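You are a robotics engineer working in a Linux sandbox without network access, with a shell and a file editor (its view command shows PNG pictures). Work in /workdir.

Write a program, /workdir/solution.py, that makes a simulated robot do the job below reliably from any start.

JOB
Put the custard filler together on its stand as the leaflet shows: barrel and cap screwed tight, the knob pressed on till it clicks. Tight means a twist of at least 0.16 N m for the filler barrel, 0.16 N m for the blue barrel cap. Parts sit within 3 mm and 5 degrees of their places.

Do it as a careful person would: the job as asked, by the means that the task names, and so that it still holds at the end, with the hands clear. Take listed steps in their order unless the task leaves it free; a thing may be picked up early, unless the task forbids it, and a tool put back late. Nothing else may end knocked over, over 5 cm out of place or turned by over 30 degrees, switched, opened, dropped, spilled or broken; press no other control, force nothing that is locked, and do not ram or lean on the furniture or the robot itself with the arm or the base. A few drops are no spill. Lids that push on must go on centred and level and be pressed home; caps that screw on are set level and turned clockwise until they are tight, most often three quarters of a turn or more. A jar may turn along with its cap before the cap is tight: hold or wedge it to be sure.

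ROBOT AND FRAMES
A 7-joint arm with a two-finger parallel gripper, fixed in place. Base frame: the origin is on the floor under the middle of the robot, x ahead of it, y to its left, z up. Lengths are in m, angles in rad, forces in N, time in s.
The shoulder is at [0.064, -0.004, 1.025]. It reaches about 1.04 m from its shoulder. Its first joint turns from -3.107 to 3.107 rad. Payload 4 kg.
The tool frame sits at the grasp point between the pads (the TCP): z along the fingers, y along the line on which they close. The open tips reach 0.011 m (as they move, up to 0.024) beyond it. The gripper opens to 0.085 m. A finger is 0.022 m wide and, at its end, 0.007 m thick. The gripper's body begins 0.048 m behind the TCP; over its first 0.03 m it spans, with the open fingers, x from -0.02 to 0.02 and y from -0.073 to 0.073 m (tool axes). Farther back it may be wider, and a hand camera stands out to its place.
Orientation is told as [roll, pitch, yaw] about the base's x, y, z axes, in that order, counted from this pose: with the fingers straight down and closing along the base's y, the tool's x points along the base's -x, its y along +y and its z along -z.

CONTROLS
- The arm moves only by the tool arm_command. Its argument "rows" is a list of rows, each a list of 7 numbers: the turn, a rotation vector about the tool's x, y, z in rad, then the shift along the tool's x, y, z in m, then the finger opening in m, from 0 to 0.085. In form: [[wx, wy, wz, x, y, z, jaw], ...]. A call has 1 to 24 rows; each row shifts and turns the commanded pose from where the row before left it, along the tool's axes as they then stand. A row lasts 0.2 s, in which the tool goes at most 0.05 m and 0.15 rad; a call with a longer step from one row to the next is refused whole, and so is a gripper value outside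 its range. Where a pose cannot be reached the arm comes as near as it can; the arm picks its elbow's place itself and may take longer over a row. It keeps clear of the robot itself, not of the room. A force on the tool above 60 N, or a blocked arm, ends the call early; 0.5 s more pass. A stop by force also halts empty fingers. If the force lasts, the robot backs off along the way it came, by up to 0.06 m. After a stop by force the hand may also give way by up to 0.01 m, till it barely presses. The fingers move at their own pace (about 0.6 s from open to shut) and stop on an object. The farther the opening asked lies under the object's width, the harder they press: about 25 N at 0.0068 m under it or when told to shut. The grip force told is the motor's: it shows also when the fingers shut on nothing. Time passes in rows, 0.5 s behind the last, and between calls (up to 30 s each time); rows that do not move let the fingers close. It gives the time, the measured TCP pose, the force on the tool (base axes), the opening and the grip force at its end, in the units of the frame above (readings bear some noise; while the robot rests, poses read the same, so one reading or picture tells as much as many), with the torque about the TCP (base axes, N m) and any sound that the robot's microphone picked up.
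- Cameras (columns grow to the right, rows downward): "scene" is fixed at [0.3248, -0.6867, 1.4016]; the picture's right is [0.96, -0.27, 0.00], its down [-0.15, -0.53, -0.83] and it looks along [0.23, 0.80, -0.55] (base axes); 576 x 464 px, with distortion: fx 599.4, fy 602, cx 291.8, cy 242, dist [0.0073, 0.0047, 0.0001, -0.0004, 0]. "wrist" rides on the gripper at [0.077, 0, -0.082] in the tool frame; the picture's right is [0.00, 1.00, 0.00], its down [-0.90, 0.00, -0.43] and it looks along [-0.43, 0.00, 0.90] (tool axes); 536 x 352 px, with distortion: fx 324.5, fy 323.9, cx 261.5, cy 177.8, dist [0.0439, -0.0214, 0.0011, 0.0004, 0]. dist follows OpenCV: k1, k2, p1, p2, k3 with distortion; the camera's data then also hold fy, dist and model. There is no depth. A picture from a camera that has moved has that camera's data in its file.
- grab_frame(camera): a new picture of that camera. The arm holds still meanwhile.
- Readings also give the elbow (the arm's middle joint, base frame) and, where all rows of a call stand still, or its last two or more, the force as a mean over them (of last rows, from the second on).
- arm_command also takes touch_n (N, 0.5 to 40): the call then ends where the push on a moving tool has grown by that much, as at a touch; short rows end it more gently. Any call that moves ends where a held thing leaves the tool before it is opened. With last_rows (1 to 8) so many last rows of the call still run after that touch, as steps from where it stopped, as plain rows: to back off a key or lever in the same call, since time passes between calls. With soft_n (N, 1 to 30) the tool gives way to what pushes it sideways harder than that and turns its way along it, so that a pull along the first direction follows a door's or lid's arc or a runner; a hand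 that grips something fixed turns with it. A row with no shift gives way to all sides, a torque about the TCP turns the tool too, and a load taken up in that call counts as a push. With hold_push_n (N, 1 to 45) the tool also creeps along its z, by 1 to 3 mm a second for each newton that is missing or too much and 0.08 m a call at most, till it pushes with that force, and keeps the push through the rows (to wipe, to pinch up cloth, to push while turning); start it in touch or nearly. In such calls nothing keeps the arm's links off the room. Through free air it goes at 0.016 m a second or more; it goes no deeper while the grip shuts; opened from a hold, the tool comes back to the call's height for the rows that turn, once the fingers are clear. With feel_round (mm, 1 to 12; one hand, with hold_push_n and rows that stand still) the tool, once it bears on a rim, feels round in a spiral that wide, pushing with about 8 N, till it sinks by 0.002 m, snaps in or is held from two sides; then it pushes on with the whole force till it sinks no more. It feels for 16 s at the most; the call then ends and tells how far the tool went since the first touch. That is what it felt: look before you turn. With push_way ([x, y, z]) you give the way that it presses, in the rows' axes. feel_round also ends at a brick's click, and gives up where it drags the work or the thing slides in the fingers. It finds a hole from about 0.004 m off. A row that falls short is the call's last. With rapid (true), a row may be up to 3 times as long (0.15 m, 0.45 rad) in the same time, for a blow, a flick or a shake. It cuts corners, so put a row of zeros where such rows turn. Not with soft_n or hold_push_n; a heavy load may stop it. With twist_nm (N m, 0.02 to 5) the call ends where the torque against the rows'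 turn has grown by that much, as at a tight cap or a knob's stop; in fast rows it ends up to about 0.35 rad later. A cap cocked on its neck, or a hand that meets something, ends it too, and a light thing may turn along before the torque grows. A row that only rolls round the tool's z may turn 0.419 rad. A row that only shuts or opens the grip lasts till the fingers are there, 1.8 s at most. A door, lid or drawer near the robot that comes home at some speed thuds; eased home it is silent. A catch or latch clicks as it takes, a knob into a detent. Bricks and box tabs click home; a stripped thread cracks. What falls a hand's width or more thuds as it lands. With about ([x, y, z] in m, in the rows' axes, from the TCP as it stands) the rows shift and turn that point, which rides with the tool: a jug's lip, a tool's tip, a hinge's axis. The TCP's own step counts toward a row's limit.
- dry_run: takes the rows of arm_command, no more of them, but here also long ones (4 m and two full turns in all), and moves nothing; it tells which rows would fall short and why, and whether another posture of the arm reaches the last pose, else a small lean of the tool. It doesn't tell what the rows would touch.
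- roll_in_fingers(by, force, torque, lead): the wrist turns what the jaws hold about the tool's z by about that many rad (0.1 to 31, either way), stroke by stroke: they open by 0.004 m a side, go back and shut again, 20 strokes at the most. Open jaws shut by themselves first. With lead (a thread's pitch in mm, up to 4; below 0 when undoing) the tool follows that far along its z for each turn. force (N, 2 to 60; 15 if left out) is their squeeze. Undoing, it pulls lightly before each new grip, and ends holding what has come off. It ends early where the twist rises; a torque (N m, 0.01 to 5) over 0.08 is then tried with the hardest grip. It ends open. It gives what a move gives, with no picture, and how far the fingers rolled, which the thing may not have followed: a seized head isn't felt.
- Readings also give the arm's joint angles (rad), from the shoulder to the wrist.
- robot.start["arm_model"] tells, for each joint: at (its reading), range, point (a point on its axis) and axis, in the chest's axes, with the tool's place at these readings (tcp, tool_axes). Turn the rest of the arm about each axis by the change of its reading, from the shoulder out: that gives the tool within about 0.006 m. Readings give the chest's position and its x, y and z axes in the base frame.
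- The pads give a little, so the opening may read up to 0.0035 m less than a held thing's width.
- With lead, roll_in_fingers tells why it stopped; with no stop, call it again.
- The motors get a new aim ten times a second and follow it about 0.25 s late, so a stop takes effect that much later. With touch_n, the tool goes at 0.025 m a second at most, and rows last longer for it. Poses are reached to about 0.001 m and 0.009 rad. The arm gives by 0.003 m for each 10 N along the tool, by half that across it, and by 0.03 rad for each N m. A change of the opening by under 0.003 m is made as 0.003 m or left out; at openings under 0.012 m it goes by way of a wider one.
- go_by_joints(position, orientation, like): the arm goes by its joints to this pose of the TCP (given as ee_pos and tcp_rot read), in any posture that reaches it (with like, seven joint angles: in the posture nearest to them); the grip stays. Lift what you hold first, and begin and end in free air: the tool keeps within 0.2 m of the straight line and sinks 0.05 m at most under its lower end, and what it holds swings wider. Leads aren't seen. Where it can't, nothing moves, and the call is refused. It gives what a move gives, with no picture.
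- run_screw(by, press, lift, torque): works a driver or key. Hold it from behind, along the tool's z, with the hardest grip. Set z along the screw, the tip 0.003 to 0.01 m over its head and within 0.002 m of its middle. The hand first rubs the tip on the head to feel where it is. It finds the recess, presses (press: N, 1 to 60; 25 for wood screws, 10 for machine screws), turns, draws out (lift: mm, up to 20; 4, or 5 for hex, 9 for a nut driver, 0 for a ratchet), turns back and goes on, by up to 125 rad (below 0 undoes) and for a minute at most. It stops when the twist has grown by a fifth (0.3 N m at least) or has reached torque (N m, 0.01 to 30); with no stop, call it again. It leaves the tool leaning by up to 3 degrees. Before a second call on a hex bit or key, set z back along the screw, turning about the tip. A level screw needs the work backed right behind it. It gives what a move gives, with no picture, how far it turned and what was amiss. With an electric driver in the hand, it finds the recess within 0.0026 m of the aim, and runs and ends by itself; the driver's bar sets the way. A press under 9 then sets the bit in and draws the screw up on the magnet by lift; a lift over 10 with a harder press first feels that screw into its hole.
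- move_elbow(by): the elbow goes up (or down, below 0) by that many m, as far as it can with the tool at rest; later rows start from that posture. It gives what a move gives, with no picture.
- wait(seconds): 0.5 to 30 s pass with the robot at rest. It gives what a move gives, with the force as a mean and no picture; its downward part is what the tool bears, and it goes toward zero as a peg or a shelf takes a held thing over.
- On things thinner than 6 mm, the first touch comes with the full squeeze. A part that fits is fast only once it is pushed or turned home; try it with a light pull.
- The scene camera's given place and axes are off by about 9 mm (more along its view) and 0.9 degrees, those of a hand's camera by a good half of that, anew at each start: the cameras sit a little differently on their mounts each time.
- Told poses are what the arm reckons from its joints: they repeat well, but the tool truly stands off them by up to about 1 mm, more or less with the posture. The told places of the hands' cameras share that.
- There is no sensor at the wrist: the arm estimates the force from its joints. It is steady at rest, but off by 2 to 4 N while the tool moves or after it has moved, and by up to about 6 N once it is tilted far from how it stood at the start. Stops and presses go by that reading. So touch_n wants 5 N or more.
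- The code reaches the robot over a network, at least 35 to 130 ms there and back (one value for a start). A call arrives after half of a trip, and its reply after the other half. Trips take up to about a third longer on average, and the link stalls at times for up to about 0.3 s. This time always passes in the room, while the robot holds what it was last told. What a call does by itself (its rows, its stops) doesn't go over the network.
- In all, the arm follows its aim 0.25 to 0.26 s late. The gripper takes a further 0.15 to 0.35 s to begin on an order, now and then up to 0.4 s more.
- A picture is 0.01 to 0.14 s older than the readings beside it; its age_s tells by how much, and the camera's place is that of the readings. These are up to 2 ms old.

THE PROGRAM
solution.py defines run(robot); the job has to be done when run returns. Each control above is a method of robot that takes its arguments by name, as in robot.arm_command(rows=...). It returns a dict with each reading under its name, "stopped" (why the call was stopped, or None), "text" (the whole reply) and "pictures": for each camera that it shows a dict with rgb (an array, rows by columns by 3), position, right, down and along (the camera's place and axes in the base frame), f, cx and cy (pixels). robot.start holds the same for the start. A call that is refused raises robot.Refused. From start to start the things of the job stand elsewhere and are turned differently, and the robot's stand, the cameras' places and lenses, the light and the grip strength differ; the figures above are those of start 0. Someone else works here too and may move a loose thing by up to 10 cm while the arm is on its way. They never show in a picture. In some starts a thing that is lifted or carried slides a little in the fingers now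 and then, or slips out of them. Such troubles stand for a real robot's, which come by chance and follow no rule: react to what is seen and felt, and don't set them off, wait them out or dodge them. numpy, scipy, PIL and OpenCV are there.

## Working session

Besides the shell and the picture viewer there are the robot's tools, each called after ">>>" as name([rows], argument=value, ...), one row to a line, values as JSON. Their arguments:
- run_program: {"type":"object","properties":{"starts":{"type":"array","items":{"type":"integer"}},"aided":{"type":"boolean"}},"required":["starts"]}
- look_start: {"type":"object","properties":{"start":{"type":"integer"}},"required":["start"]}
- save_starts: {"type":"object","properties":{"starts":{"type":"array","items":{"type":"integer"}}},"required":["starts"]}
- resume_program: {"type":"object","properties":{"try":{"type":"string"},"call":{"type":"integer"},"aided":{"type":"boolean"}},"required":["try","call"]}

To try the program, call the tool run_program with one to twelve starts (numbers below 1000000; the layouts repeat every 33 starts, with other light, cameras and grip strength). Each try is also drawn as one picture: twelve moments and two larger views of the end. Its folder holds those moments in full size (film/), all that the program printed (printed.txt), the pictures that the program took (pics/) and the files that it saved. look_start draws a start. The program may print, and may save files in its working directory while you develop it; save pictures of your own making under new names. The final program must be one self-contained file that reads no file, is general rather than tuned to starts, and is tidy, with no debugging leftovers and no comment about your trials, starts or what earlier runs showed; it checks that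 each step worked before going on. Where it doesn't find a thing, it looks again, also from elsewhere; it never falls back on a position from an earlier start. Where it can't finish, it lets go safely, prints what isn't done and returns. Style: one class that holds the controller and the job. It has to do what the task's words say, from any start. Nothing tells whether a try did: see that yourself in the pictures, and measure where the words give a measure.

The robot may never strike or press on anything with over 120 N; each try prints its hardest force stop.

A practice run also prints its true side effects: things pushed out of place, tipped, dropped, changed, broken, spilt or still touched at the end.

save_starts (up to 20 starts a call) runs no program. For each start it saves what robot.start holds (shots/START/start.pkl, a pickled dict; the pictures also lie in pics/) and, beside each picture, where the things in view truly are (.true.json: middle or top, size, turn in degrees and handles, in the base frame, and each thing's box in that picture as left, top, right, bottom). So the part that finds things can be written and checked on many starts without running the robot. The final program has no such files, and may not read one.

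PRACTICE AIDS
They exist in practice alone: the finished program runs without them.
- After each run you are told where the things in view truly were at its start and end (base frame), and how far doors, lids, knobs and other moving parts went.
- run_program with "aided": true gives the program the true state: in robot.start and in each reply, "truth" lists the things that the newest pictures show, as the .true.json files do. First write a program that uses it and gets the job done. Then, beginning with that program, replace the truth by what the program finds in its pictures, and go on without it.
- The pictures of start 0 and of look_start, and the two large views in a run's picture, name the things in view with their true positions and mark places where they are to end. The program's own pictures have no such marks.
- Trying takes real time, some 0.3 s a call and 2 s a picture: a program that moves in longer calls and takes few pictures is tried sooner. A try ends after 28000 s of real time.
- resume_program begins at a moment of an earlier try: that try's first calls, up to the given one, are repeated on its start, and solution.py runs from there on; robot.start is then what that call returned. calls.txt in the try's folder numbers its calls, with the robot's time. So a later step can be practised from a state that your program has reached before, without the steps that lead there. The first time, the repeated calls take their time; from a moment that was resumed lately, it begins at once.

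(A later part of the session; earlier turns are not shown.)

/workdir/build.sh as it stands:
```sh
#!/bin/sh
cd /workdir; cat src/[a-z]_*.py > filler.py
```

```bash
cd /workdir && cat src/e_ctl.py src/f_see.py
```

```text
class Filler:
    """The arm's controller and the job. A step that goes wrong raises RuntimeError."""

    def __init__(self, robot):
        self.robot = robot
        self.reading = robot.start
        arm = robot.start["arm_model"]
        self.arm = SimpleNamespace(
            origin=np.array(robot.start["chest position"]), at=np.array(arm["at"]),
            points=np.array(arm["point"]), axes=unit(arm["axis"]), range=np.array(arm["range"]),
            tcp=np.array(arm["tcp"]), tool=np.array(arm["tool_axes"]).T)
        self.aim = self.hand        # the commanded pose
        self.jaw = OPEN             # the commanded opening
        self.mount = np.zeros(6)    # how the camera sits off its told place
        self.yellow = None          # the board's colour in this light
        self.board = None           # frames: origin on the floor, and rotation
        self.stand = None
        self.parts = {}             # poses of the parts that are not in the hand
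        self.not_at = {name: [] for name in PARTS}      # places where they were sought in vain
        self.handled = set()        # the parts that have been picked up
        self.offered = set()        # the parts that have been brought over the stand
        self.fitted = []            # the parts that are home
        self.clicked = False
        self.held = None            # the part in the hand, its pose there, and that when it was taken
        self.grip = self.first_grip = None
        self.rng = np.random.default_rng(0)

    # ------------------------------------------------------------ moving

    @property
    def hand(self):
        """The measured pose of the hand."""
        rotation = Rotation.from_euler("xyz", self.reading["tcp_rot"]).as_matrix()
        return np.array(self.reading["ee_pos"]), rotation @ np.diag([-1.0, 1.0, -1.0])

    def note(self, reading):
        """Takes in a reply, and notices when the held part is gone."""
        self.reading = reading
        if reading["stopped"]:
            self.aim = self.hand
        if self.held and not self.gripping(self.held):
            name, self.held = self.held, None
            raise RuntimeError(f"the {name} slipped out of the fingers")

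    def gripping(self, name):
        return abs(self.reading["opening"] - PARTS[name].width + 0.0005) < 0.0045 and (
            self.reading["grip_force"] > 8)

    def move(self, goal, step=0.04, **guard):
        """Goes straight to the pose; tells whether it got there."""
        poses = poses_between(self.aim, goal, step, 0.13)
        for first in range(0, len(poses), 24):
            leg = poses[first:first + 24]
            rows = rows_through(self.aim, leg, self.jaw)
            self.aim = leg[-1]
            self.note(self.robot.arm_command(rows=rows, **guard))
            shift, twist = self.hand[0] - leg[-1][0], turn_of(self.hand[1] @ leg[-1][1].T)
            if self.reading["stopped"] or np.linalg.norm(shift) > 0.006 or np.linalg.norm(twist) > 0.04:
                self.aim = self.hand
                return False
            if not guard:
                self.aim = self.aim[0] + 0.4 * shift, turn(0.4 * twist) @ self.aim[1]
        return True

    def feel_to(self, goal, step=0.004, force=8):
        """Goes to the pose unless something is in the way; tells how far it fell short."""
        for _ in range(4):
            before = self.hand[0]
            if self.move(goal, step, touch_n=force):
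                break
            if np.linalg.norm(self.hand[0] - before) < 0.0015:
                break
        return np.linalg.norm(goal[0] - self.hand[0])

    def swing_to(self, goal):
        """Goes by the joints, into the elbow-up posture; tells whether it got there."""
        posture = arm_posture(self.arm, goal)
        if posture is None:
            return False
        angles = Rotation.from_matrix(goal[1] @ np.diag([-1.0, 1.0, -1.0])).as_euler("xyz")
        try:
            reading = self.robot.go_by_joints(position=goal[0].tolist(), like=posture.tolist(),
                                              orientation=angles.tolist())
        except self.robot.Refused:
            return False
        self.aim = goal
        self.note(reading)
        arrived = not reading["stopped"] and np.linalg.norm(self.hand[0] - goal[0]) < 0.005
        self.aim = goal if arrived else self.hand
        return arrived

    def command(self, rows, **options):
        """Runs rows whose outcome is left to the arm's feel."""
        self.jaw = rows[-1][6]
        self.note(self.robot.arm_command(rows=np.array(rows, float).tolist(), **options))
        self.aim = self.hand

    def set_jaw(self, opening):
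        self.jaw = float(np.clip(opening, 0, OPEN))
        self.note(self.robot.arm_command(rows=[[0.0] * 6 + [self.jaw]]))

    def rest(self, seconds=0.5):
        self.note(self.robot.wait(seconds=seconds))

    # ------------------------------------------------------------ keeping clear

    @property
    def neck(self):
        return self.stand[0] + UP * (NECK_TOP - shape("neck").height), UP

    def place_of(self, name, home=True):
        """A part's pose on the stand: where it is home, or where it first rests."""
        return self.stand[0] + UP * (NECK_TOP + (PARTS[name].home if home else PARTS[name].rests)), UP

    @property
    def stack_top(self):
        return max([NECK_TOP] + [self.place_of(name)[0][2] + shape(name).height for name in self.fitted])

    @property
    def due(self):
        """The part that goes on next."""
        return list(PARTS)[len(self.fitted)]

    def solids(self, but=None):
        """The poses of all round things on the table."""
        poses = {"holder": (from_frame(self.board, HOLDER_PLACE), UP), "neck": self.neck, **self.parts}
        return {name: pose for name, pose in poses.items() if name != but}

    def floor_gap(self, points):
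        """How high the lowest of the points is over the table and the board."""
        points = points[points[:, 2] < points[:, 2].min() + 0.01]
        return min(points[:, 2].min() - TABLE_TOP,
                   box_distance(in_frame(self.board, points), BOARD_BOX).min())

    def thing_gaps(self, points, but=None):
        """How far each point is from what stands on the table, up to 0.05 m."""
        x, y, z = in_frame(self.board, points).T
        face = (LEAFLET_FOOT - x) * np.cos(LEAFLET_LEAN) + (z - TABLE_TOP) * np.sin(LEAFLET_LEAN)
        gaps = np.minimum(np.max([face, np.abs(y) - LEAFLET_HALF_WIDTH, z - LEAFLET_TOP], 0),
                          np.maximum(BACK_CLUTTER[0][0] - x, z - BACK_CLUTTER[1][2]))
        gaps = np.minimum(gaps, 0.05)
        near = np.flatnonzero(np.sum((points - self.stand[0] - 0.82 * UP) ** 2, 1) < 0.15 ** 2)
        for box in STAND_BOXES:
            gaps[near] = np.minimum(gaps[near], box_distance(in_frame(self.stand, points[near]), box))
        for name, pose in self.solids(but).items():
            reach = np.hypot(shape(name).radius, shape(name).height / 2) + 0.05
            near = np.flatnonzero(np.sum((points - middle(name, pose)) ** 2, 1) < reach ** 2)
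            gaps[near] = np.minimum(gaps[near], part_distance(points[near], name, pose))
        return gaps

    def free_air(self, pose, opening=OPEN):
        """How far the hand, with what it holds, is from everything at this pose."""
        points = hand_points(round((PARTS[self.held].width if self.held else opening) / MM))
        if self.held:
            points = np.vstack([points, part_points(self.held, self.grip)])
        points = from_frame(pose, points)
        return min(self.floor_gap(points), self.thing_gaps(points).min())

    def reachable(self, pose):
        return arm_posture(self.arm, pose) is not None

    def routes(self, goal, opening, margin):
        """Ways to the pose, the lowest first: up, across, perhaps by way of nearer in, and down."""
        ends = []
        for pose in (self.aim, goal):
            lifted = [(lift, shifted(pose, UP * lift)) for lift in (0, 0.02, 0.05, 0.09, 0.14, 0.2, 0.27)]
            ends.append([(lift, end) for lift, end in lifted if self.free_air(end, opening) > margin
                         and (lift == 0 or self.reachable(end))])
        options = []
        for (up, first), (down, last) in itertools.product(*ends):
            options.append((up + down, [first, last]))
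            centre = (first[0] + last[0]) / 2
            for z in (max(first[0][2], last[0][2]), 1.12):
                inner = np.r_[unit(centre[:2]) * min(0.45, np.linalg.norm(centre[:2]) - 0.08), z]
                options.append((up + down + z - 0.7,
                                [first, (inner, hand_down(np.arctan2(inner[1], inner[0]))), last]))
        for _, corners in sorted(options, key=lambda option: option[0]):
            poses = [pose for a, b in zip(corners, corners[1:]) for pose in poses_between(a, b, 0.025, 0.15)]
            order = self.rng.permutation(len(poses))
            if (all(self.free_air(poses[k], opening) > margin for k in order)
                    and all(self.reachable(pose) for pose in poses[1:-1:3])):
                yield corners + [goal]

    def travel(self, goal, opening=OPEN):
        """Goes to the pose, by way of home if the wrist has flipped; tells whether it got there."""
        arrived = self.follow_route(goal, opening)
        posture = arm_posture(self.arm, self.aim)
        if self.reading["joint angles"][5] < 0 and posture is not None and posture[5] > 0.5:
            self.go_home()
            arrived = self.follow_route(goal, opening)
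        return arrived

    def follow_route(self, goal, opening=OPEN):
        """Goes to the pose clear of everything; empty fingers take the opening on the way."""
        for margin in (0.022, 0.01):
            for corners in itertools.islice(self.routes(goal, opening, margin), 3):
                poses = [pose for a, b in zip([self.aim] + corners, corners)
                         for pose in poses_between(a, b, 0.15, 0.7)][:24]
                if "fall short" in self.robot.dry_run(rows=rows_through(self.aim, poses, self.jaw))["text"]:
                    continue
                for last, corner in zip([self.aim] + corners, corners):
                    if not all(map(np.allclose, last, corner)) and not self.move(corner):
                        raise RuntimeError("the arm was held up on its way")
                    if not self.held and self.jaw != opening:
                        self.set_jaw(opening)
                return True
        return False

    def back_off(self):
        """Draws the hand up, leaning it outward where the arm needs that to get so high."""
        outward = np.arctan2(self.aim[0][1], self.aim[0][0])
        for lean in (0.0, 0.12, 0.24, 0.36):
            goal = self.aim[0] + 0.05 * way_up(self.aim[1]), leaning_out(self.aim[1], outward, lean)
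            if self.reachable(goal):
                return self.move(goal, 0.012)
        return self.move(shifted(self.aim, 0.05 * way_up(self.aim[1])), 0.012)

    def go_home(self):
        """Gets clear of the work, and takes up the elbow-up posture."""
        if self.free_air(self.aim) < 0.03:
            self.back_off()
        if not self.follow_route(HOME):
            inward = -unit(self.aim[0] * [1, 1, 0])
            self.move(shifted(self.aim, 0.08 * inward + UP * max(0, 1.15 - self.aim[0][2])), 0.02)
        if not self.swing_to(HOME) and self.aim[0][2] > 1.13:
            if not self.swing_to(WRIST_STRAIGHT):
                self.move(WRIST_STRAIGHT)
                self.swing_to(WRIST_STRAIGHT)
            self.swing_to(HOME)

    # ------------------------------------------------------------ seeing

    def look(self):
        """An undistorted picture of the hand camera, taken at rest."""
        self.rest()
        picture = self.robot.grab_frame(camera="wrist")["pictures"]["wrist"]
        return self.make_view(picture, self.hand, self.reading["opening"])

    def make_view(self, picture, hand, opening):
        focal = np.array([picture["f"], picture.get("fy", picture["f"])])
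        centre = np.array([picture["cx"], picture["cy"]])
        matrix = np.vstack([np.c_[np.diag(focal), centre], [0, 0, 1]])
        maps = cv2.initUndistortRectifyMap(matrix, np.array(picture.get("dist", np.zeros(5))), None,
                                           matrix, picture["rgb"].shape[1::-1], cv2.CV_32FC1)
        rgb = cv2.remap(picture["rgb"], *maps, cv2.INTER_CUBIC, borderMode=cv2.BORDER_REPLICATE)
        axes = turn(turn_of(np.c_[picture["right"], picture["down"], picture["along"]]))
        smooth = cv2.GaussianBlur(16 * np.sqrt(rgb.astype(np.float32)), (0, 0), 0.7)
        view = SimpleNamespace(rgb=rgb, smooth=smooth, focal=focal, centre=centre, hand=hand,
                               opening=opening, told_axes=axes, told_position=np.array(picture["position"]))
        self.prepare(view)
        return view

    def prepare(self, view):
        """Adds what needs the calibration: the camera's place, the fingers' mask, the paints."""
        view.axes = view.told_axes @ turn(self.mount[:3])
        view.position = view.told_position + view.told_axes @ self.mount[3:]
        view.fingers = np.zeros(view.rgb.shape[:2], np.uint8)
        for box in finger_boxes(view.opening):
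            blot(view.fingers, view, from_frame(view.hand, list(itertools.product(*zip(*box)))))
        if self.yellow is not None:
            view.paints = paint_maps(view, self.yellow)

    def viewpoints(self, target, heading, distance, name):
        """Poses with a free sight of a place, the nearest to this heading and distance first."""
        outward = np.arctan2(target[1], target[0])
        choices = itertools.product((0, 0.3, -0.3, 0.6, -0.6), (0, 0.2, 0.4, 0.6), (1, 1.2, 1.45))
        for aside, lean, farther in sorted(choices, key=lambda c: abs(c[0]) + c[1] + 2 * c[2]):
            rotation = leaning_out(hand_down(outward + heading + aside), outward, lean)
            pose = pose_to_see(target, distance * farther, rotation)
            ray = np.linspace(target, from_frame(pose, CAMERA_PLACE), 40)[5:]
            if self.thing_gaps(ray, name).min() > 0.008 and self.free_air(pose) > 0.025 and self.reachable(pose):
                yield pose

    def look_round(self, target, headings, distance, name=None):
        """Pictures of a place, with the camera about these angles round from its far side."""
        outward = np.arctan2(target[1], target[0])
        if wrap(swing_and_heading(self.aim)[1] - outward) * headings[0] < 0:
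            headings = headings[::-1]
        views = []
        for heading in headings:
            if any(map(self.travel, itertools.islice(self.viewpoints(target, heading, distance, name), 6))):
                views.append(self.look())
        if not views:
            raise RuntimeError("no place to look from")
        return views

    def likely_places(self, name, views, near, radius):
        """Where the part's paint shows, each place with the heights at which it could rest there."""
        ticks = np.arange(-0.34, 0.165, 0.004), np.arange(-0.62, 0.58, 0.004), [0.0]
        local = np.stack(np.meshgrid(*ticks), -1)[:, :, 0]
        grid = from_frame(self.board, local)
        allowed = (local[..., 0] < LEAFLET_FOOT - 0.008) | (np.abs(local[..., 1]) > 0.23)
        if near is not None:
            allowed &= np.linalg.norm((grid - near)[..., :2], axis=-1) < radius
        for place in self.not_at[name]:
            allowed &= np.linalg.norm((grid - place)[..., :2], axis=-1) > 0.03
        for other, pose in self.parts.items():
            if other != name and other not in self.fitted:
                allowed &= part_distance(grid + UP * middle(other, pose)[2], other, pose) > 0
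        on_stand = box_distance(in_frame(self.stand, grid) + UP * BOARD_TOP, STAND_BOXES[0]) < 0
        chance = (allowed & ~on_stand) / (1 + (np.maximum(box_distance(local + UP * 0.8, BOARD_BOX), 0) / 0.1) ** 2)
        places = [(place, (TABLE_TOP, BOARD_TOP)) for place in paint_peaks(
            name, views, grid, chance, (0.812, 0.825, 0.84, 0.855), 12 if near is None else 2)]
        if name in self.handled and (allowed & on_stand).any():
            rest = self.place_of(name, home=False)[0][2]
            places.append((self.stand[0], (rest, rest + 0.006, max(rest, self.stack_top))))
            for _, (_, _, top) in STAND_BOXES:
                places += [(place, (top,)) for place in paint_peaks(
                    name, views, grid, allowed & on_stand, (top + 0.008, top + 0.022), 1)]
        return places

    def search(self, name, views, near=None, radius=0.0):
        """Finds a part in any pose, anywhere or near a place; gives its pose and a score."""
        places, best = self.likely_places(name, views, near, radius), (None, 0.0)
        for first in range(0, len(places), 4):
            if best[1] < SURE:
                best = max(best, self.search_at(name, views, places[first:first + 4]), key=lambda fit: fit[1])
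        return best

    def search_at(self, name, views, places):
        others, found = self.solids(name), []
        for place, floors in places:

            def prior(feet, axes, low=min(floors) - 0.004, high=max(floors) + 0.006):
                lowest = lowest_height(name, feet, axes)
                centres = feet + axes * shape(name).height / 2
                merit = 0.02 * (axes[:, 2] > 0.8) - 4 * np.abs(lowest - np.clip(lowest, low, high))
                for other, pose in others.items():
                    if other in PARTS and other not in self.fitted:
                        merit -= 0.3 * (np.linalg.norm(centres - middle(other, pose), axis=1) < 0.02)
                return merit - 4 * np.maximum(low - centres[:, 2], 0)

            pixels = [project(view, place + UP * (floors[-1] + 0.017))[0] for view in views]
            useful = [view for view, pixel in zip(views, pixels) if on_picture(view, pixel, 12)
                      and not view.fingers[int(pixel[1]), int(pixel[0])]][:5]
            if useful:
                guesses = guess_poses(name, place, floors, self.rng)
                found += [(score, (pose, useful, prior)) for score, pose
                          in evolve_poses(name, *guesses, useful, prior, self.rng)]
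        if not found:
            return None, 0.0
        (foot, axis), useful, prior = max(found, key=lambda entry: entry[0])[1]
        guesses = jostled(name, foot[None], axis[None], 1500, 0.006, self.rng)
        found += [(score, (pose, useful, prior)) for score, pose
                  in evolve_poses(name, *guesses, useful, prior, self.rng)]
        found.sort(key=lambda entry: -entry[0])
        candidates = [candidate for score, candidate in found[:7] if score > found[0][0] - 0.15]
        pose, useful, prior = candidates[0]
        if name in self.parts:
            candidates.append((self.parts[name], useful, prior))
        if pose[1][2] > 0.8:
            upright = middle(name, pose) - UP * shape(name).height / 2, UP
            candidates.append((fit_part(name, upright, useful, others, (4, 3), ANY_WAY)[0], useful, prior))
        pose, score = best_fit(name, candidates, others)
        return pose and right_way_up(name, pose), score

    def levelled(self, name, pose, views):
        """The pose made exactly upright, where the part stands flat on the board or the table."""
        if pose[1][2] < np.cos(0.1):
            return pose
        upright = middle(name, pose) - UP * shape(name).height / 2, UP
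        upright = fit_part(name, upright, views, self.solids(name), (2, 1.5), ANY_WAY)[0]
        floor = BOARD_TOP if self.floor_gap(upright[0][None] + UP * 0.004) < 0.008 else TABLE_TOP
        if abs(upright[0][2] - floor) > 0.0025:
            return pose
        return np.r_[upright[0][:2], floor], UP

    def survey(self, twist=0.0):
        """Pictures of the whole board and the table round it, from many sides."""
        views = []
        for aside, heading, lean in ((0, 2.4, 0.2), (0.22, 1.3, 0.35), (0.27, 0, 0.3), (0, 0, 0.55),
                                     (-0.3, 0, 0.3), (-0.25, -1.3, 0.35), (0, -2.4, 0.2)):
            target = from_frame(self.board, [-0.02, aside, 0.81])
            for nearer in (0, 0.04, 0.08, 0.12):
                pose = pose_to_see(target - nearer * unit(target * [1, 1, 0]), 0.38,
                                   hand_down(heading + twist, lean))
                if self.reachable(pose) and self.free_air(pose) > 0.025 and self.travel(pose):
                    views.append(self.look())
                    break
        return views

    def find_board(self):
        """Finds the board from high up, looking farther round while it is not seen well."""
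        views = []
        for x, y in ((0.62, 0), (0.58, 0.25), (0.58, -0.25), (0.45, 0), (0.4, 0.45), (0.4, -0.45)):
            self.move(pose_to_see(np.array([x, y, 0.81]), 0.5, hand_down(np.arctan2(y, x), 0.44)))
            views.append(self.look())
            self.board, fit = find_rectangle(views, (np.array([0.6, 0, 0]), np.eye(3)), 0.6,
                                             BOARD_BOX[1][:2], True)
            if fit > 0.7:
                break
        if fit < 0.45:
            raise RuntimeError("the board is not to be seen")
        self.stand = self.board
        return views

    def find_stand(self, views):
        """Finds the stand exactly, looking closer if it is not clear in these pictures. A part
        that no longer shows in its place, but elsewhere, counts as loose again."""
        if self.settle_stand(views, 0.005) > 0.55 or self.held:
            return
        top = max(pose[0][2] + shape(name).height for name, pose in self.tops())
        close = self.look_round(self.stand[0] + UP * top, (2.1, 0.7, -0.7, -2.1), 0.19)
        while self.settle_stand(close, 0.005) < SEEN and self.fitted and self.fitted[-1] not in SCREWED:
            name = self.fitted[-1]
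            pose, score = self.search(name, views)
            if score < FOUND or np.linalg.norm(pose[0] - self.parts[name][0]) < 0.008:
                return
            self.parts[self.fitted.pop()] = pose

    def tops(self):
        """Names and poses of what may be topmost on the stand."""
        tops = [(self.fitted[-1], self.place_of(self.fitted[-1])) if self.fitted else ("neck", self.neck)]
        if self.due in self.offered and not self.held:
            tops += [(self.due, self.place_of(self.due, home)) for home in {False, self.due in SCREWED}]
        return tops

    def settle_stand(self, views, doubt=0.0, trust=1.0):
        """Corrects the stand's place by the top of what is on it; tells how well that fits."""
        best, shift = 0.0, np.zeros(3)
        for name, expected in self.tops():
            others = {other: self.place_of(other) for other in self.fitted if other != name}
            starts = [shifted(expected, [x, y, 0]) for x, y in itertools.product({-doubt, 0, doubt}, repeat=2)]
            pose, support = best_of_fits(name, starts, views, others, (5, 3, 2, 1.5), LEVEL)
            if support > max(best, SEEN) and (self.held or painted_share(name, pose, views, others) > PAINTED):
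                best, shift = support, pose[0] - expected[0]
        self.shift_stand(trust * shift)
        return best

    def shift_stand(self, shift):
        self.stand = shifted(self.stand, shift * [1, 1, 0])
        self.parts.update({name: self.place_of(name) for name in self.fitted})

    def get_bearings(self):
        """Finds the board and calibrates the camera; gives the pictures that it took."""
        if not self.swing_to(HOME):
            self.move(HOME)
        views = self.find_board()
        for twist in (0.0, 0.35, -0.35):
            views += self.survey(twist)
            mount = calibrate(views)
            if mount is not None:
                break
        else:
            raise RuntimeError("the camera could not be calibrated")
        self.mount = mount
        self.yellow = np.median(np.vstack([view.rgb[board_pixels(view.rgb)] for view in views]), 0)
        for view in views:
            self.prepare(view)
        return views

    def take_stock(self):
        """Finds the board, the stand and all loose parts."""
        first = self.yellow is None
        views = self.get_bearings() if first else self.survey(self.rng.uniform(-0.3, 0.3))
        if len(views) < 3:
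            raise RuntimeError("no place to look from")
        for view in views if self.held else ():
            blot(view.fingers, view, part_points(self.held, to_base(view.hand, self.grip)))
        self.board = find_rectangle(views, self.board, 0.45, BOARD_BOX[1][:2], True)[0]
        stand = find_rectangle(views, self.board, 0.3, STAND_BOXES[0][1][:2], False)[0]
        unmoved = not first and np.linalg.norm(stand[0] - self.stand[0]) < 0.007
        self.stand = self.stand[0] if unmoved else stand[0], stand[1]
        former, self.parts = self.parts, {name: self.place_of(name) for name in self.fitted}
        for name in ("cap", "strainer", "collar", "barrel", "nozzle", "knob", "piston"):
            if name not in self.fitted and name != self.held:
                pose, score = None, 0.0
                if name in former:
                    pose, score = self.search(name, views, middle(name, former[name]), 0.04)
                if score < SURE:
                    pose, score = max((pose, score), self.search(name, views), key=lambda fit: fit[1])
                if score > FOUND - 0.1:
                    self.parts[name] = pose
        if self.due in self.offered and not self.held:
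            self.parts.setdefault(self.due, self.place_of(self.due, home=False))
        self.find_stand(views)

    def locate(self, name):
        """Finds a loose part exactly from close by, and with it the parts next to it."""
        if name not in self.parts:
            self.not_at[name] = []
            raise RuntimeError(f"the {name} is not to be seen")
        for _ in range(3):
            place = middle(name, self.parts[name])
            views = self.look_round(place, (1.9, 0, -1.9), 0.17 + shape(name).height / 2, name)
            pose, score = self.search(name, views, place, 0.03 + shape(name).height / 2)
            if score < FOUND:
                self.not_at[name].append(place)
                raise RuntimeError(f"the {name} is not where it seemed to be")
            self.parts[name], self.not_at[name] = self.levelled(name, pose, views), []
            if np.linalg.norm(middle(name, pose) - place) < 0.045:
                break
        for other in set(self.parts) - set(self.fitted) - {name}:
            there = middle(other, self.parts[other])
            if np.linalg.norm(there - place) < 0.09 + shape(other).height / 2:
                pose, score = self.search(other, views, there, 0.03 + shape(other).height / 2)
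                if score > SURE:
                    self.parts[other] = pose

    def measure_grip(self, view):
        """Sees how the held part sits in the fingers; tells how far its foot has shifted.

        One picture shows depth poorly, so the part counts as unmoved unless it clearly has slid.
        """
        name, hand = self.held, view.hand
        expected = to_base(hand, self.grip)
        pinch = np.array([0, 0, 0.012])

        def prior(feet, axes):
            feet, axes = in_frame(hand, feet), axes @ hand[1]
            along = np.clip(np.sum((pinch - feet) * axes, 1), *PARTS[name].band)[:, None]
            nearest, tipped = feet + along * axes - pinch, axes - self.grip[1]
            slid = np.linalg.norm(feet + along * tipped - self.grip[0], axis=1)
            return (-20 * np.abs(nearest[:, 1]) - 0.5 * np.abs(axes[:, 1])
                    - 10 * np.maximum(np.linalg.norm(nearest, axis=1) - 0.018, 0)
                    - 2 * slid - 0.1 * np.linalg.norm(tipped, axis=1))

        size = self.rng.uniform(0, 1, (800, 1))
        turns = Rotation.from_rotvec(size * self.rng.normal(0, [0, 0.5, 0], (800, 3)))
        feet = turns.apply(self.grip[0] - pinch) + pinch + size * self.rng.normal(0, [0.006, 0, 0.01], (800, 3))
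        guesses = from_frame(hand, feet), turns.apply(self.grip[1]) @ hand[1].T
        poses = [pose for _, pose in evolve_poses(name, *guesses, [view], prior, self.rng)]
        pose, score = best_fit(name, [(fit_part(name, pose, [view], {}, (6, 4))[0], [view], prior)
                                      for pose in poses + [expected]], {})
        for believed in (to_base(hand, self.first_grip), expected):
            kept, support = fit_part(name, believed, [view], {}, (4, 3, 2, 1.5), hand[1].T[:2])
            shift = kept[0] - believed[0]
            if np.linalg.norm(shift) < 0.002 and score_fit(name, kept, support, [view], prior) > score - 0.15:
                pose = shifted(believed, shift / 2)
                break
        else:
            if score < SEEN:
                return np.inf
        self.grip = to_hand(hand, pose)
        return np.linalg.norm(pose[0] - expected[0])
```

```bash
cd /workdir && cat src/g_plan.py src/h_job.py
```

```text
    # ------------------------------------------------------------ choosing grips

    def crowding(self, name, hand, lift, openings):
        """A cost for the hand being at a part, infinite if it won't fit, and the opening to use."""
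        width, up = PARTS[name].width, way_up(hand[1])
        shut = from_frame(hand, hand_points(round(width / MM)))
        if self.floor_gap(shut) < 0.0012:
            return np.inf, None
        shut_gap = self.thing_gaps(shut, name).min()
        best = np.inf, None
        for rank, opening in enumerate(openings if shut_gap > 0.002 else ()):
            opening = min(width + opening, OPEN)
            points = from_frame(hand, hand_points(round(opening / MM)))
            gap = shut_gap + 0.004
            for height in (0, 0.012, 0.028, 0.05):
                gap = min(gap, self.thing_gaps(points + height * up, name).min())
                if gap < 0.002:
                    break
            if gap > 0.002 and self.floor_gap(points) > 0.0012:
                best = min(best, (0.25 * rank + 1.5 * ramp(gap, 0.01, 0.002), opening))
            if gap > 0.01:
                break
        if best[1] and not (self.reachable(hand) and self.reachable(shifted(hand, UP * lift))):
            return np.inf, None
        return best

    def placings(self, name, grip, goals):
        """The hand's poses that bring a part, held so, to one of the goals; the easiest first."""
        lean, found = angle_between(grip[1], -UP), []
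        for goal in goals:
            if not goal.on_stand or lean < PARTS[name].lean:
                positions, rotations = hands_on(grip, goal.pose)
                ahead = np.sum(unit(positions[:, :2]) * rotations[:, :2, 0], 1)
                costs = goal.cost + awkwardness(positions, rotations) + 0.15 * np.abs(ahead - 0.35)
                found += [(costs[k], goal, (positions[k], rotations[k]))
                          for k in np.flatnonzero(np.isfinite(costs))]
        return sorted(found, key=lambda placing: placing[0])

    def best_placing(self, name, placings, limit=np.inf):
        """The cheapest of these for which there is room: cost, goal, hand's pose and opening."""
        best = limit, None, None, None
        for cost, goal, hand in placings[:60]:
            if cost >= best[0]:
                break
            slack = PARTS[name].drop if goal.on_stand else 0.0
            lift = self.stack_top - goal.pose[0][2] + 0.03 if goal.on_stand else 0.05
            extra, opening = self.crowding(name, shifted(hand, UP * slack), max(lift, 0.05), (0.016, 0.008))
            if cost + extra < best[0]:
                best = cost + extra, goal, hand, opening
        return best

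    def choose_grip(self, name, goals):
        """The hand's pose and opening for picking a part up so that it can be brought to one of
        the goals; with no goals, for only gripping it. None if there is no way."""
        options, placings, placed = [], {}, {}
        for number, grip in enumerate(grips(name)):
            positions, rotations = hands_on(grip.pose, self.parts[name])
            costs = grip.cost + awkwardness(positions, rotations)
            corners = np.array(list(itertools.product((-0.011, 0.011), (-1, 1), [0])))
            corners = corners * [1, PARTS[name].width / 2 + 0.007, 0] + UP * tip_reach(PARTS[name].width)
            costs[positions[:, 2] + np.min(rotations[:, 2] @ corners.T, 1) < TABLE_TOP + 0.001] = np.inf
            if np.isfinite(costs).any():
                placings[number] = self.placings(name, grip.pose, goals) if goals else [(0,)]
                if placings[number]:
                    options += [(costs[k] + placings[number][0][0], costs[k], number, (positions[k], rotations[k]))
                                for k in np.flatnonzero(np.isfinite(costs))]
        best = np.inf, None
        for least, cost, number, hand in sorted(options, key=lambda option: option[0])[:4000]:
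            if least >= best[0] - 0.05:
                break
            if cost + placed.get(number, 0) >= best[0]:
                continue
            extra, opening = self.crowding(name, hand, 0.05, (0.022, 0.013, 0.007))
            if least + extra >= best[0]:
                continue
            if number not in placed:
                body = hand_points(round(PARTS[name].width / MM) + 7)
                if part_distance(body, name, grips(name)[number].pose).min() < 0.0025:
                    placed[number] = np.inf
                else:
                    placed[number] = self.best_placing(name, placings[number])[0] if goals else 0
            if cost + extra + placed[number] < best[0]:
                best = cost + extra + placed[number], (hand, opening)
        return best[1]

    def stand_goal(self, name):
        return [SimpleNamespace(pose=self.place_of(name, home=False), cost=0.0, on_stand=True)]

    def board_goals(self, name, near, polars):
        """Free places on the board for a part with its axis at one of these angles from upright."""
        if not polars:
            return []
        ticks = np.arange(-0.085, 0.07, 0.015), np.arange(-0.24, 0.245, 0.015), [BOARD_TOP + 0.012]
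        spots = from_frame(self.board, np.stack(np.meshgrid(*ticks), -1).reshape(-1, 3))
        spread = max(shape(name).radius, shape(name).height / 2 * np.sin(polars[0]))
        angles = np.linspace(0, 2 * np.pi, 12, False)
        ring = np.c_[np.cos(angles), np.sin(angles), np.zeros(12)] * spread
        room = self.thing_gaps(np.vstack([spots + step for step in ring] + [spots]), name).reshape(13, -1).min(0)
        costs = (1.5 * np.linalg.norm((spots - near)[:, :2], axis=1) + ramp(room, 0.05, 0.01)
                 + 2 * np.maximum(np.linalg.norm(spots[:, :2], axis=1) - 0.62, 0)
                 + 0.4 * ramp(np.linalg.norm((spots - self.stand[0])[:, :2], axis=1), 0.18, 0.1))
        costs[room < 0.01] = np.inf
        for earlier in list(PARTS)[len(self.fitted):list(PARTS).index(name)]:
            if earlier in self.parts:
                apart = np.linalg.norm((spots - middle(earlier, self.parts[earlier]))[:, :2], axis=1)
                costs += 2 * ramp(apart, 0.15, 0.06)
        goals = []
        for _ in range(4):
            if np.isfinite(costs.min()):
                spot, cost = spots[costs.argmin()], costs.min()
                costs[np.linalg.norm(spots - spot, axis=1) < 0.045] = np.inf
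                for rank, polar in enumerate(polars):
                    for aside in (0, 0.8, -0.8, 1.5, -1.5) if polar else (0,):
                        heading = np.arctan2(-spot[1], -spot[0]) + aside
                        axis = turn(UP * heading) @ [np.sin(polar), 0, np.cos(polar)]
                        foot = spot - axis * shape(name).height / 2
                        foot[2] += BOARD_TOP - lowest_height(name, foot[None], axis[None])[0]
                        goals.append(SimpleNamespace(pose=(foot, axis), on_stand=False,
                                                     cost=cost + 0.2 * abs(aside) + 0.7 * rank))
        return goals

    # ------------------------------------------------------------ handling

    def reach_for(self, name, hand, opening):
        """Brings the open fingers round a part, after a last look that it is still there."""
        if not self.travel(shifted(hand, 0.05 * way_up(hand[1])), opening):
            raise RuntimeError(f"no free way to the {name}")
        expected = self.parts[name]
        pose, support = fit_part(name, expected, [self.look()], self.solids(name), (3, 2, 1.5), LEVEL)
        shift = pose[0] - expected[0]
        if support < SEEN or np.linalg.norm(shift) > 0.003:
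            raise RuntimeError(f"the {name} is no longer where it was")
        self.parts[name] = shifted(expected, shift / 2)
        if self.feel_to(shifted(hand, shift / 2)) > 0.003:
            raise RuntimeError(f"the fingers met something on their way to the {name}")

    def pick_up(self, name, hand, opening):
        self.reach_for(name, hand, opening)
        self.handled.add(name)
        self.set_jaw(PARTS[name].width - 0.009)
        self.rest()
        if not self.gripping(name):
            self.set_jaw(opening)
            raise RuntimeError(f"the fingers missed the {name}")
        foot, axis = to_hand(self.hand, self.parts.pop(name))
        touched = foot + axis * np.clip((UP * 0.015 - foot) @ axis, *PARTS[name].band)
        self.held = name
        self.grip = self.first_grip = foot - [0, touched[1], 0], axis
        self.move(shifted(self.aim, UP * 0.05), 0.012)

    def let_go(self, opening):
        """Opens the fingers and draws them off the part."""
        name, self.held = self.held, None
        if name:
            self.parts[name] = to_base(self.hand, self.grip)
        self.set_jaw(opening)
        self.back_off()

    def holding_at(self, pose, like):
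        """The hand's pose, turned about like this one, that has the held part at a pose."""
        rotation = turn(swing(like[1] @ self.grip[1], pose[1])) @ like[1]
        return pose[0] - rotation @ self.grip[0], rotation

    def bring(self, goals):
        """Carries the held part to just beside and over one of the goals, and sees there how it
        sits in the fingers. Gives the goal, the hand's pose at it, the opening and the picture."""
        name = self.held
        for attempt in range(4):
            _, goal, hand, opening = self.best_placing(name, self.placings(name, self.grip, goals))
            if goal is None:
                raise RuntimeError(f"the {name} cannot be put there as it is held")
            if goal.on_stand:
                back = -unit(np.cross(hand[1][:, 1], -UP) * [1, 1, 0])
                over = UP * (self.stack_top + 0.015 - goal.pose[0][2]) + 0.045 * back
            else:
                over = UP * 0.03
            if not self.travel(shifted(hand, over + UP * 0.004 * attempt)):
                raise RuntimeError(f"no free way with the {name}")
            view = self.look()
            if self.measure_grip(view) < 0.004 or (attempt > 1 and not goal.on_stand):
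                return goal, self.holding_at(goal.pose, hand), opening, view
        raise RuntimeError(f"it is not clear how the {name} sits in the fingers")

    def set_down(self, goals):
        """Stands or lays the held part on the board."""
        goal, hand, opening, _ = self.bring(goals)
        self.move(shifted(hand, UP * 0.015), 0.01)
        self.feel_to(shifted(hand, -UP * 0.003), 0.0015, 6)
        self.let_go(opening)

    def put_on(self):
        """Lowers the held part onto the stand till it rests, and lets go of it."""
        name = self.held
        self.offered.add(name)
        for _ in range(4):
            _, hand, opening, view = self.bring(self.stand_goal(name))
            before = self.stand[0]
            if (self.settle_stand([view], trust=0.5) < SEEN
                    or np.linalg.norm(self.stand[0] - before) > 0.0015):
                print("The stand is not as it was: looking for it again.")
                self.take_stock()
                continue
            rest = self.place_of(name, home=False)
            hand = self.holding_at(rest, hand)
            over = shifted(hand, UP * (self.stack_top - rest[0][2] + 0.008))
            self.move(shifted(over, UP * 0.007), 0.015)
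            self.move(over, 0.01)
            if self.lower_onto(name, hand):
                if name == "knob":
                    self.press_knob()
                self.let_go(opening)
                return
            self.move(shifted(over, UP * 0.007), 0.01)
        raise RuntimeError(f"the {name} does not go on")

    def lower_onto(self, name, hand):
        """Lowers the hand, feeling for the way in if the part catches; tells whether it got in."""
        for attempt in range(3):
            self.feel_to((np.r_[self.aim[0][:2], hand[0][2] - 0.007], self.aim[1]), 0.003, 7)
            if self.hand[0][2] - hand[0][2] < PARTS[name].caught:
                return True
            if attempt < 2:
                self.command([[0] * 6 + [self.jaw]] * 3, hold_push_n=8, feel_round=4,
                             push_way=(self.aim[1].T @ -UP).tolist())
        return False

    def press_knob(self):
        """Pushes the knob down, in the fingers or under their tips, till it clicks."""
        for force in (28, 38):
            self.move(shifted(self.aim, -UP * 0.02), 0.0015, touch_n=force)
            self.clicked = self.clicked or any(word in self.reading["text"] for word in ("snap", "click"))
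            if self.clicked:
                return

    def upright_over(self, height):
        """The hand's pose on the stand's axis, as upright as lets it get there from above."""
        outward = np.arctan2(self.stand[0][1], self.stand[0][0])
        for lean in (0.0, 0.1, 0.2, 0.3, 0.4):
            hand = self.stand[0] + UP * height, hand_down(outward, lean)
            if self.reachable(shifted(hand, UP * 0.055)):
                return hand
        raise RuntimeError("the stand is out of reach")

    def press_with_tips(self):
        """Presses the knob, where it rests on the rod, with the shut fingers."""
        self.parts["knob"] = self.place_of("knob", home=False)
        top = self.parts["knob"][0][2] + shape("knob").height
        hand = self.upright_over(top + tip_reach(0.012))
        if not self.travel(shifted(hand, UP * 0.03), 0.012):
            raise RuntimeError("no free way to the knob")
        self.feel_to(shifted(hand, -UP * 0.002), 0.002)
        self.press_knob()
        self.back_off()

    def screw_down(self, name):
        """Turns a part that rests on its thread clockwise till it is tight, and gives the twist
        that it then stands. The hand pushes down meanwhile, so that the stand stays put.

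        The felt twist is noisy, so before the thread's end it has to be felt twice running.
        """
        part = PARTS[name]
        grip_height = {"barrel": 0.076, "cap": 0.007}[name] + tip_reach(part.width)
        foot, home = self.parts[name][0][2], self.place_of(name)[0][2]
        self.reach_for(name, self.upright_over(foot + grip_height), part.width + 0.02)
        centre = self.parts[name][0] * [1, 1, 0]
        outward = np.arctan2(centre[1], centre[0])
        step, rows, shut, apart = 0.4, 11, part.width - 0.008, part.width + 0.014
        self.move((centre + UP * (foot + grip_height), hand_down(outward)), 0.01)
        start = hand_down(outward + step * (rows // 2))
        thread = 2 * np.pi * (part.rests - part.home) / THREAD_PITCH
        turned, twists = 0.0, [0.0, 0.0]
        while min(twists[-1 if turned > thread - 0.2 else -2:]) < FIRM_NM:
            if turned > thread + 3 * step * rows or len(twists) > 20:
                break
            height = max(home, foot - turned / (2 * np.pi) * THREAD_PITCH) + grip_height
            self.move((centre + UP * height, start), 0.01)
            self.command([[0] * 6 + [shut]] + [[0, 0, step, 0, 0, 0, shut]] * rows
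                         + [[0] * 6 + [apart]] + [[0, 0, -step, 0, 0, 0, apart]] * rows,
                         hold_push_n=10, twist_nm=2 * TIGHT_NM)
            stopped, gripped = self.reading["stopped"], self.gripping(name)
            turned += (turn_of(start.T @ self.hand[1])[2] + 0.2) % (2 * np.pi) - 0.2 if gripped else step * rows
            twists.append(self.try_twist(name, apart) if stopped or turned > thread else 0.0)
        self.parts[name] = centre + UP * home, UP
        self.let_go(part.width + 0.02)
        return twists[-1]

    def try_twist(self, name, apart):
        """Grips anew, turns on slowly with the hardest grip, and gives the twist felt at rest."""
        self.command([[0, 0, 0, 0, 0, -0.003, apart]])
        self.command([[0, 0, -0.1, 0, 0, 0, apart]] * 2 + [[0, 0, 0.025, 0, 0, 0, apart]] * 2
                     + [[0] * 6 + [apart]] * 2)
        idle = self.reading["torque"][2]
        self.set_jaw(0)
        if not self.gripping(name):
            raise RuntimeError(f"the {name} is not between the fingers")
        idle, twists = (idle + self.reading["torque"][2]) / 2, []
        while len(twists) < 12 and max(twists, default=0) < 2.5 * TIGHT_NM:
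            self.command([[0, 0, 0.016, 0, 0, 0, 0]] + [[0] * 7] * 2, hold_push_n=10)
            twists.append(self.reading["torque"][2] - idle)
        self.command([[0, 0, 0, 0, 0, -0.003, apart]])
        return np.mean(sorted(twists)[len(twists) // 2:])

    # ------------------------------------------------------------ the job

    def height_on_stand(self, name, home):
        """Looks for a part on the stand; tells how far above home it sits, or None unless it
        sits level on the stand's axis."""
        self.parts[name] = expected = self.place_of(name, home)
        target = expected[0] + UP * max(shape(name).height / 2, shape(name).height - 0.03)
        views = self.look_round(target + UP * 0.02 * (name == "nozzle"), (1.5, -1.5), 0.2, name)
        others = self.solids(name)
        starts = [shifted(self.place_of(name), UP * above) for above in (0, 0.0045, 0.009)]
        pose, support = best_of_fits(name, starts, views, others, (6, 4, 3, 2, 1.5), ANY_WAY)
        askew, askew_support = fit_part(name, pose, views, others, (6, 4, 3, 2, 1.5))
        off = pose[0] - self.place_of(name)[0]
        if (support < SEEN or painted_share(name, pose, views, others) < PAINTED
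                or np.linalg.norm(off[:2]) > 0.005
                or (angle_between(askew[1], UP) > 0.07 and askew_support > support + 0.03)):
            return None
        self.shift_stand(off * (0.5 if name in ("nozzle", "strainer", "piston") else 1.0))
        self.parts[name] = shifted(self.place_of(name), UP * off[2])
        return off[2]

    def rests_on_stand(self, name):
        """Whether a part is seen on the stand, between where it first rests and home."""
        before = self.parts.get(name)
        above = self.height_on_stand(name, home=False)
        if above is not None and -0.004 < above < PARTS[name].rests - PARTS[name].home + 0.002:
            return True
        del self.parts[name]
        self.parts.update({name: before} if before else {})
        return False

    def fetch(self, name):
        """Gets a part into the hand so that it can go on the stand, first turning it on the
        board, or clearing room round it, if need be."""
        for _ in range(5):
            self.locate(name)
            choice = self.choose_grip(name, self.stand_goal(name))
            if choice:
                return self.pick_up(name, *choice)
            if not self.shift_on_board(name):
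                place = middle(name, self.parts[name])
                loose = [other for other in self.parts if other != name and other not in self.fitted]
                loose.sort(key=lambda other: part_distance(place[None], other, self.parts[other])[0])
                for other in loose[:2]:
                    self.locate(other)
                    if self.shift_on_board(other):
                        break
                else:
                    break
        raise RuntimeError(f"no way to grip the {name}")

    def shift_on_board(self, name):
        """Stands a part on a free place, or else lays it down handier; tells whether it could."""
        near = middle(name, self.parts[name])
        for polars in (PARTS[name].stands, PARTS[name].lies, (angle_between(self.parts[name][1], UP),)):
            goals = self.board_goals(name, near, polars)
            choice = goals and self.choose_grip(name, goals)
            if choice:
                self.pick_up(name, *choice)
                self.set_down(goals)
                return True
        return False

    def stand_barrel_up(self):
        """Stands a lying barrel up before anything else is touched, so that it cannot roll off."""
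        for _ in range(2):
            if self.handled - {"barrel"} or abs(self.parts.get("barrel", self.neck)[1][2]) > 0.8:
                return
            self.locate("barrel")
            if abs(self.parts["barrel"][1][2]) > 0.8 or not self.shift_on_board("barrel"):
                return

    def fit_on(self, name):
        """One step of the leaflet."""
        if self.held or name not in self.offered or not self.rests_on_stand(name):
            if self.clicked:
                raise RuntimeError("the knob has clicked, but does not show in its place")
            if not self.held:
                self.fetch(name)
            self.put_on()
            if not self.rests_on_stand(name):
                raise RuntimeError(f"the {name} does not sit right on the stand")
        if name in SCREWED:
            twist = self.screw_down(name)
            if twist < FIRM_NM:
                raise RuntimeError(f"the {name} is not tight")
            above = self.height_on_stand(name, home=True)
            if above is None or above > 0.002:
                raise RuntimeError(f"the {name} is stuck before it is screwed home")
            print(f"The {name} is tight: it stood a twist of {twist:.2f} N m.")
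        if name == "knob" and not self.clicked:
            self.press_with_tips()
            if not (self.clicked and self.rests_on_stand(name)):
                raise RuntimeError("the knob has not clicked home")
        self.fitted.append(name)
        self.parts[name] = self.place_of(name)

    def free_hand(self):
        """Puts down what the hand holds, and gets clear of the work."""
        if self.held:
            name, near = self.held, self.aim[0]
            for polars in (PARTS[name].stands, PARTS[name].lies, (angle_between(self.grip[1], -UP),)):
                goals = self.board_goals(name, near, polars)
                if self.best_placing(name, self.placings(name, self.grip, goals))[1]:
                    break
            self.set_down(goals)
        elif self.reading["grip_force"] > 5:
            self.set_jaw(self.reading["opening"] + 0.014)
        if self.board:
            self.go_home()

    def run(self, unsure=True):
        """Does the job, taking stock anew after each setback."""
        setbacks = 0
        while (len(self.fitted) < len(PARTS) and setbacks < MOST_SETBACKS
               and self.reading["time_s"] < MOST_SECONDS):
            try:
                if unsure:
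                    self.free_hand()
                    self.take_stock()
                unsure = False
                self.stand_barrel_up()
                self.fit_on(self.due)
            except (RuntimeError, self.robot.Refused) as trouble:
                print(f"Setback: {trouble}.")
                self.aim, unsure, setbacks = self.hand, True, setbacks + 1
        for _ in range(3):
            try:
                self.free_hand()
                break
            except (RuntimeError, self.robot.Refused) as trouble:
                print(f"Setback: {trouble}.")
                self.aim = self.hand
        missing = [name for name in PARTS if name not in self.fitted]
        print(f"Not done: {', '.join(missing)}." if missing else "The filler is put together.")


def run(robot):
    Filler(robot).run()
```

```bash
cd /workdir && ./build.sh && cat t26.py && cat off.py && ls runs | tail -30 && cat runs/018_start9/log.txt | cut -c1-200 | grep -n "Setback\|found\|=====" 
```

```text
"""regression of the global search on all surveys of runs"""
from off import *
from multiprocessing import Pool
cv2.setNumThreads(1)
def job(run):
    c,V,D=load(run); out=[]; t0=time.time(); k=0
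    for e in D['events']:
        if e['near'] is not None or max(e['shots'])>=len(V) or e['truth'] is None or e['name'] not in sys.argv[2].split(','): continue
        k+=1
        if k>int(sys.argv[3]): break
        n=e['name']; c.__dict__.update({k:e[k] for k in('board','stand','parts','fitted')}); pose,s=c.search(n,[V[i] for i in e['shots']])
        err=np.linalg.norm(middle(n,pose)-e['truth']['centre'])*1000 if pose else np.nan
        out.append(f"{n[:3]} {s*100:.0f} {err:.0f}"+('' if err<4 else '!!'))
    return run[5:]+' '+', '.join(out)+' %.0fs'%(time.time()-t0)
with Pool(2) as p:
    for o in p.imap(job,sorted(glob.glob(sys.argv[1]))): print(o,flush=True)
import filler
from filler import *
import pickle,glob,time,os,sys
np.set_printoptions(precision=4,suppress=True,linewidth=200)
NAMES={'brass nozzle':'nozzle','green strainer':'strainer','filler barrel':'barrel','piston rod':'piston','blue barrel cap':'cap','red stop collar':'collar','black push knob':'knob'}
def load(run,recal=False):
    D=pickle.load(open(run+'/shots.pkl','rb')); c=Filler(SimpleNamespace(start=D['start'])); V=[]
    D['shots']=D['shots'][:150]
    for s in D['shots']:
        if s['cam']!='wrist': continue
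        if 'png' in s['pic']: s['pic']['rgb']=cv2.imdecode(s['pic']['png'],1)
        c.reading=s['reading']; v=c.make_view(s['pic'],c.hand,s['reading']['opening']); v.tag=s['tag']; v.truth=s['truth']; v.n=s.get('n'); V.append(v)
    if 'mount' in D and not recal: c.mount=D['mount']
    elif os.path.exists(run+'/mount.npy') and not recal: c.mount=np.load(run+'/mount.npy')
    else:
        c.mount=calibrate([v for v in V if v.tag=='survey']); np.save(run+'/mount.npy',c.mount)
    c.yellow=D.get('yellow')
    for v in V: c.prepare(v)
    return c,V,D
def crop(v,centre,half=0.04,size=400,draw=(),gamma=0.8):
    uv,d=project(v,np.array(centre)); h=half/d*v.focal[0]; k=size/(2*h)
    M=np.array([[k,0,size/2-k*uv[0]],[0,k,size/2-k*uv[1]]])
    im=cv2.warpAffine((255*(v.rgb[:,:,::-1]/255.)**gamma).astype(np.uint8),M,(size,size),flags=cv2.INTER_CUBIC)
    for name,pose in draw:
        P,T=outline(name,pose,v.position,0.002); P=P[in_sight(v,P,{})]
        for q in project(v,P)[0]@M[:,:2].T+M[:,2]: cv2.circle(im,(int(q[0]*16),int(q[1]*16)),14,(255,0,255) if name!='collar' else (0,255,0),-1,cv2.LINE_AA,4)
    return im
def sheet(ims,n,name='v/a.png'):
    ims=list(ims)
    while len(ims)%n: ims.append(ims[0]*0)
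    cv2.imwrite(name,np.vstack([np.hstack(ims[i:i+n]) for i in range(0,len(ims),n)]))
013_start13
014_start13
015_start13
016_start0
016_start10
016_start11
016_start14
016_start15
016_start22
016_start25
016_start26
016_start3
016_start32
016_start5
016_start7
017_start0
018_start0
018_start1
018_start12
018_start17
018_start19
018_start2
018_start21
018_start4
018_start6
018_start7
018_start8
018_start9
019_start0
020_start0
4:48 t88 found noz 0.9mm,2d, str 0.6mm,1d, bar 0.6mm,0d, pis 0.4mm,0d, cap 1.1mm,0d, col 0.6mm,0d, kno 1.0mm,1d board [0.678 0.03 ] 0.0 0.0 stand [0.68 0.03]
11:79 t138 ===== nozzle
21:123 t201 ===== strainer
30:166 t262 ===== barrel
45:Setback: the barrel is not tight.
49:349 t579 found bar 0.7mm,1d, pis 0.4mm,0d, cap 0.7mm,-1d, col 0.6mm,1d, kno 0.6mm,1d board [0.68  0.032] 0.0 0.0 stand [0.68 0.03]
50:349 t579 ===== barrel
57:389 t634 ===== piston
67:433 t705 ===== cap
84:575 t954 ===== collar
93:618 t1018 ===== knob
98:Setback: the knob is no longer where it was.
101:668 t1083 found kno 0.7mm,1d board [0.682 0.03 ] 0.0 0.0 stand [0.682 0.03 ]
102:668 t1083 ===== knob
```

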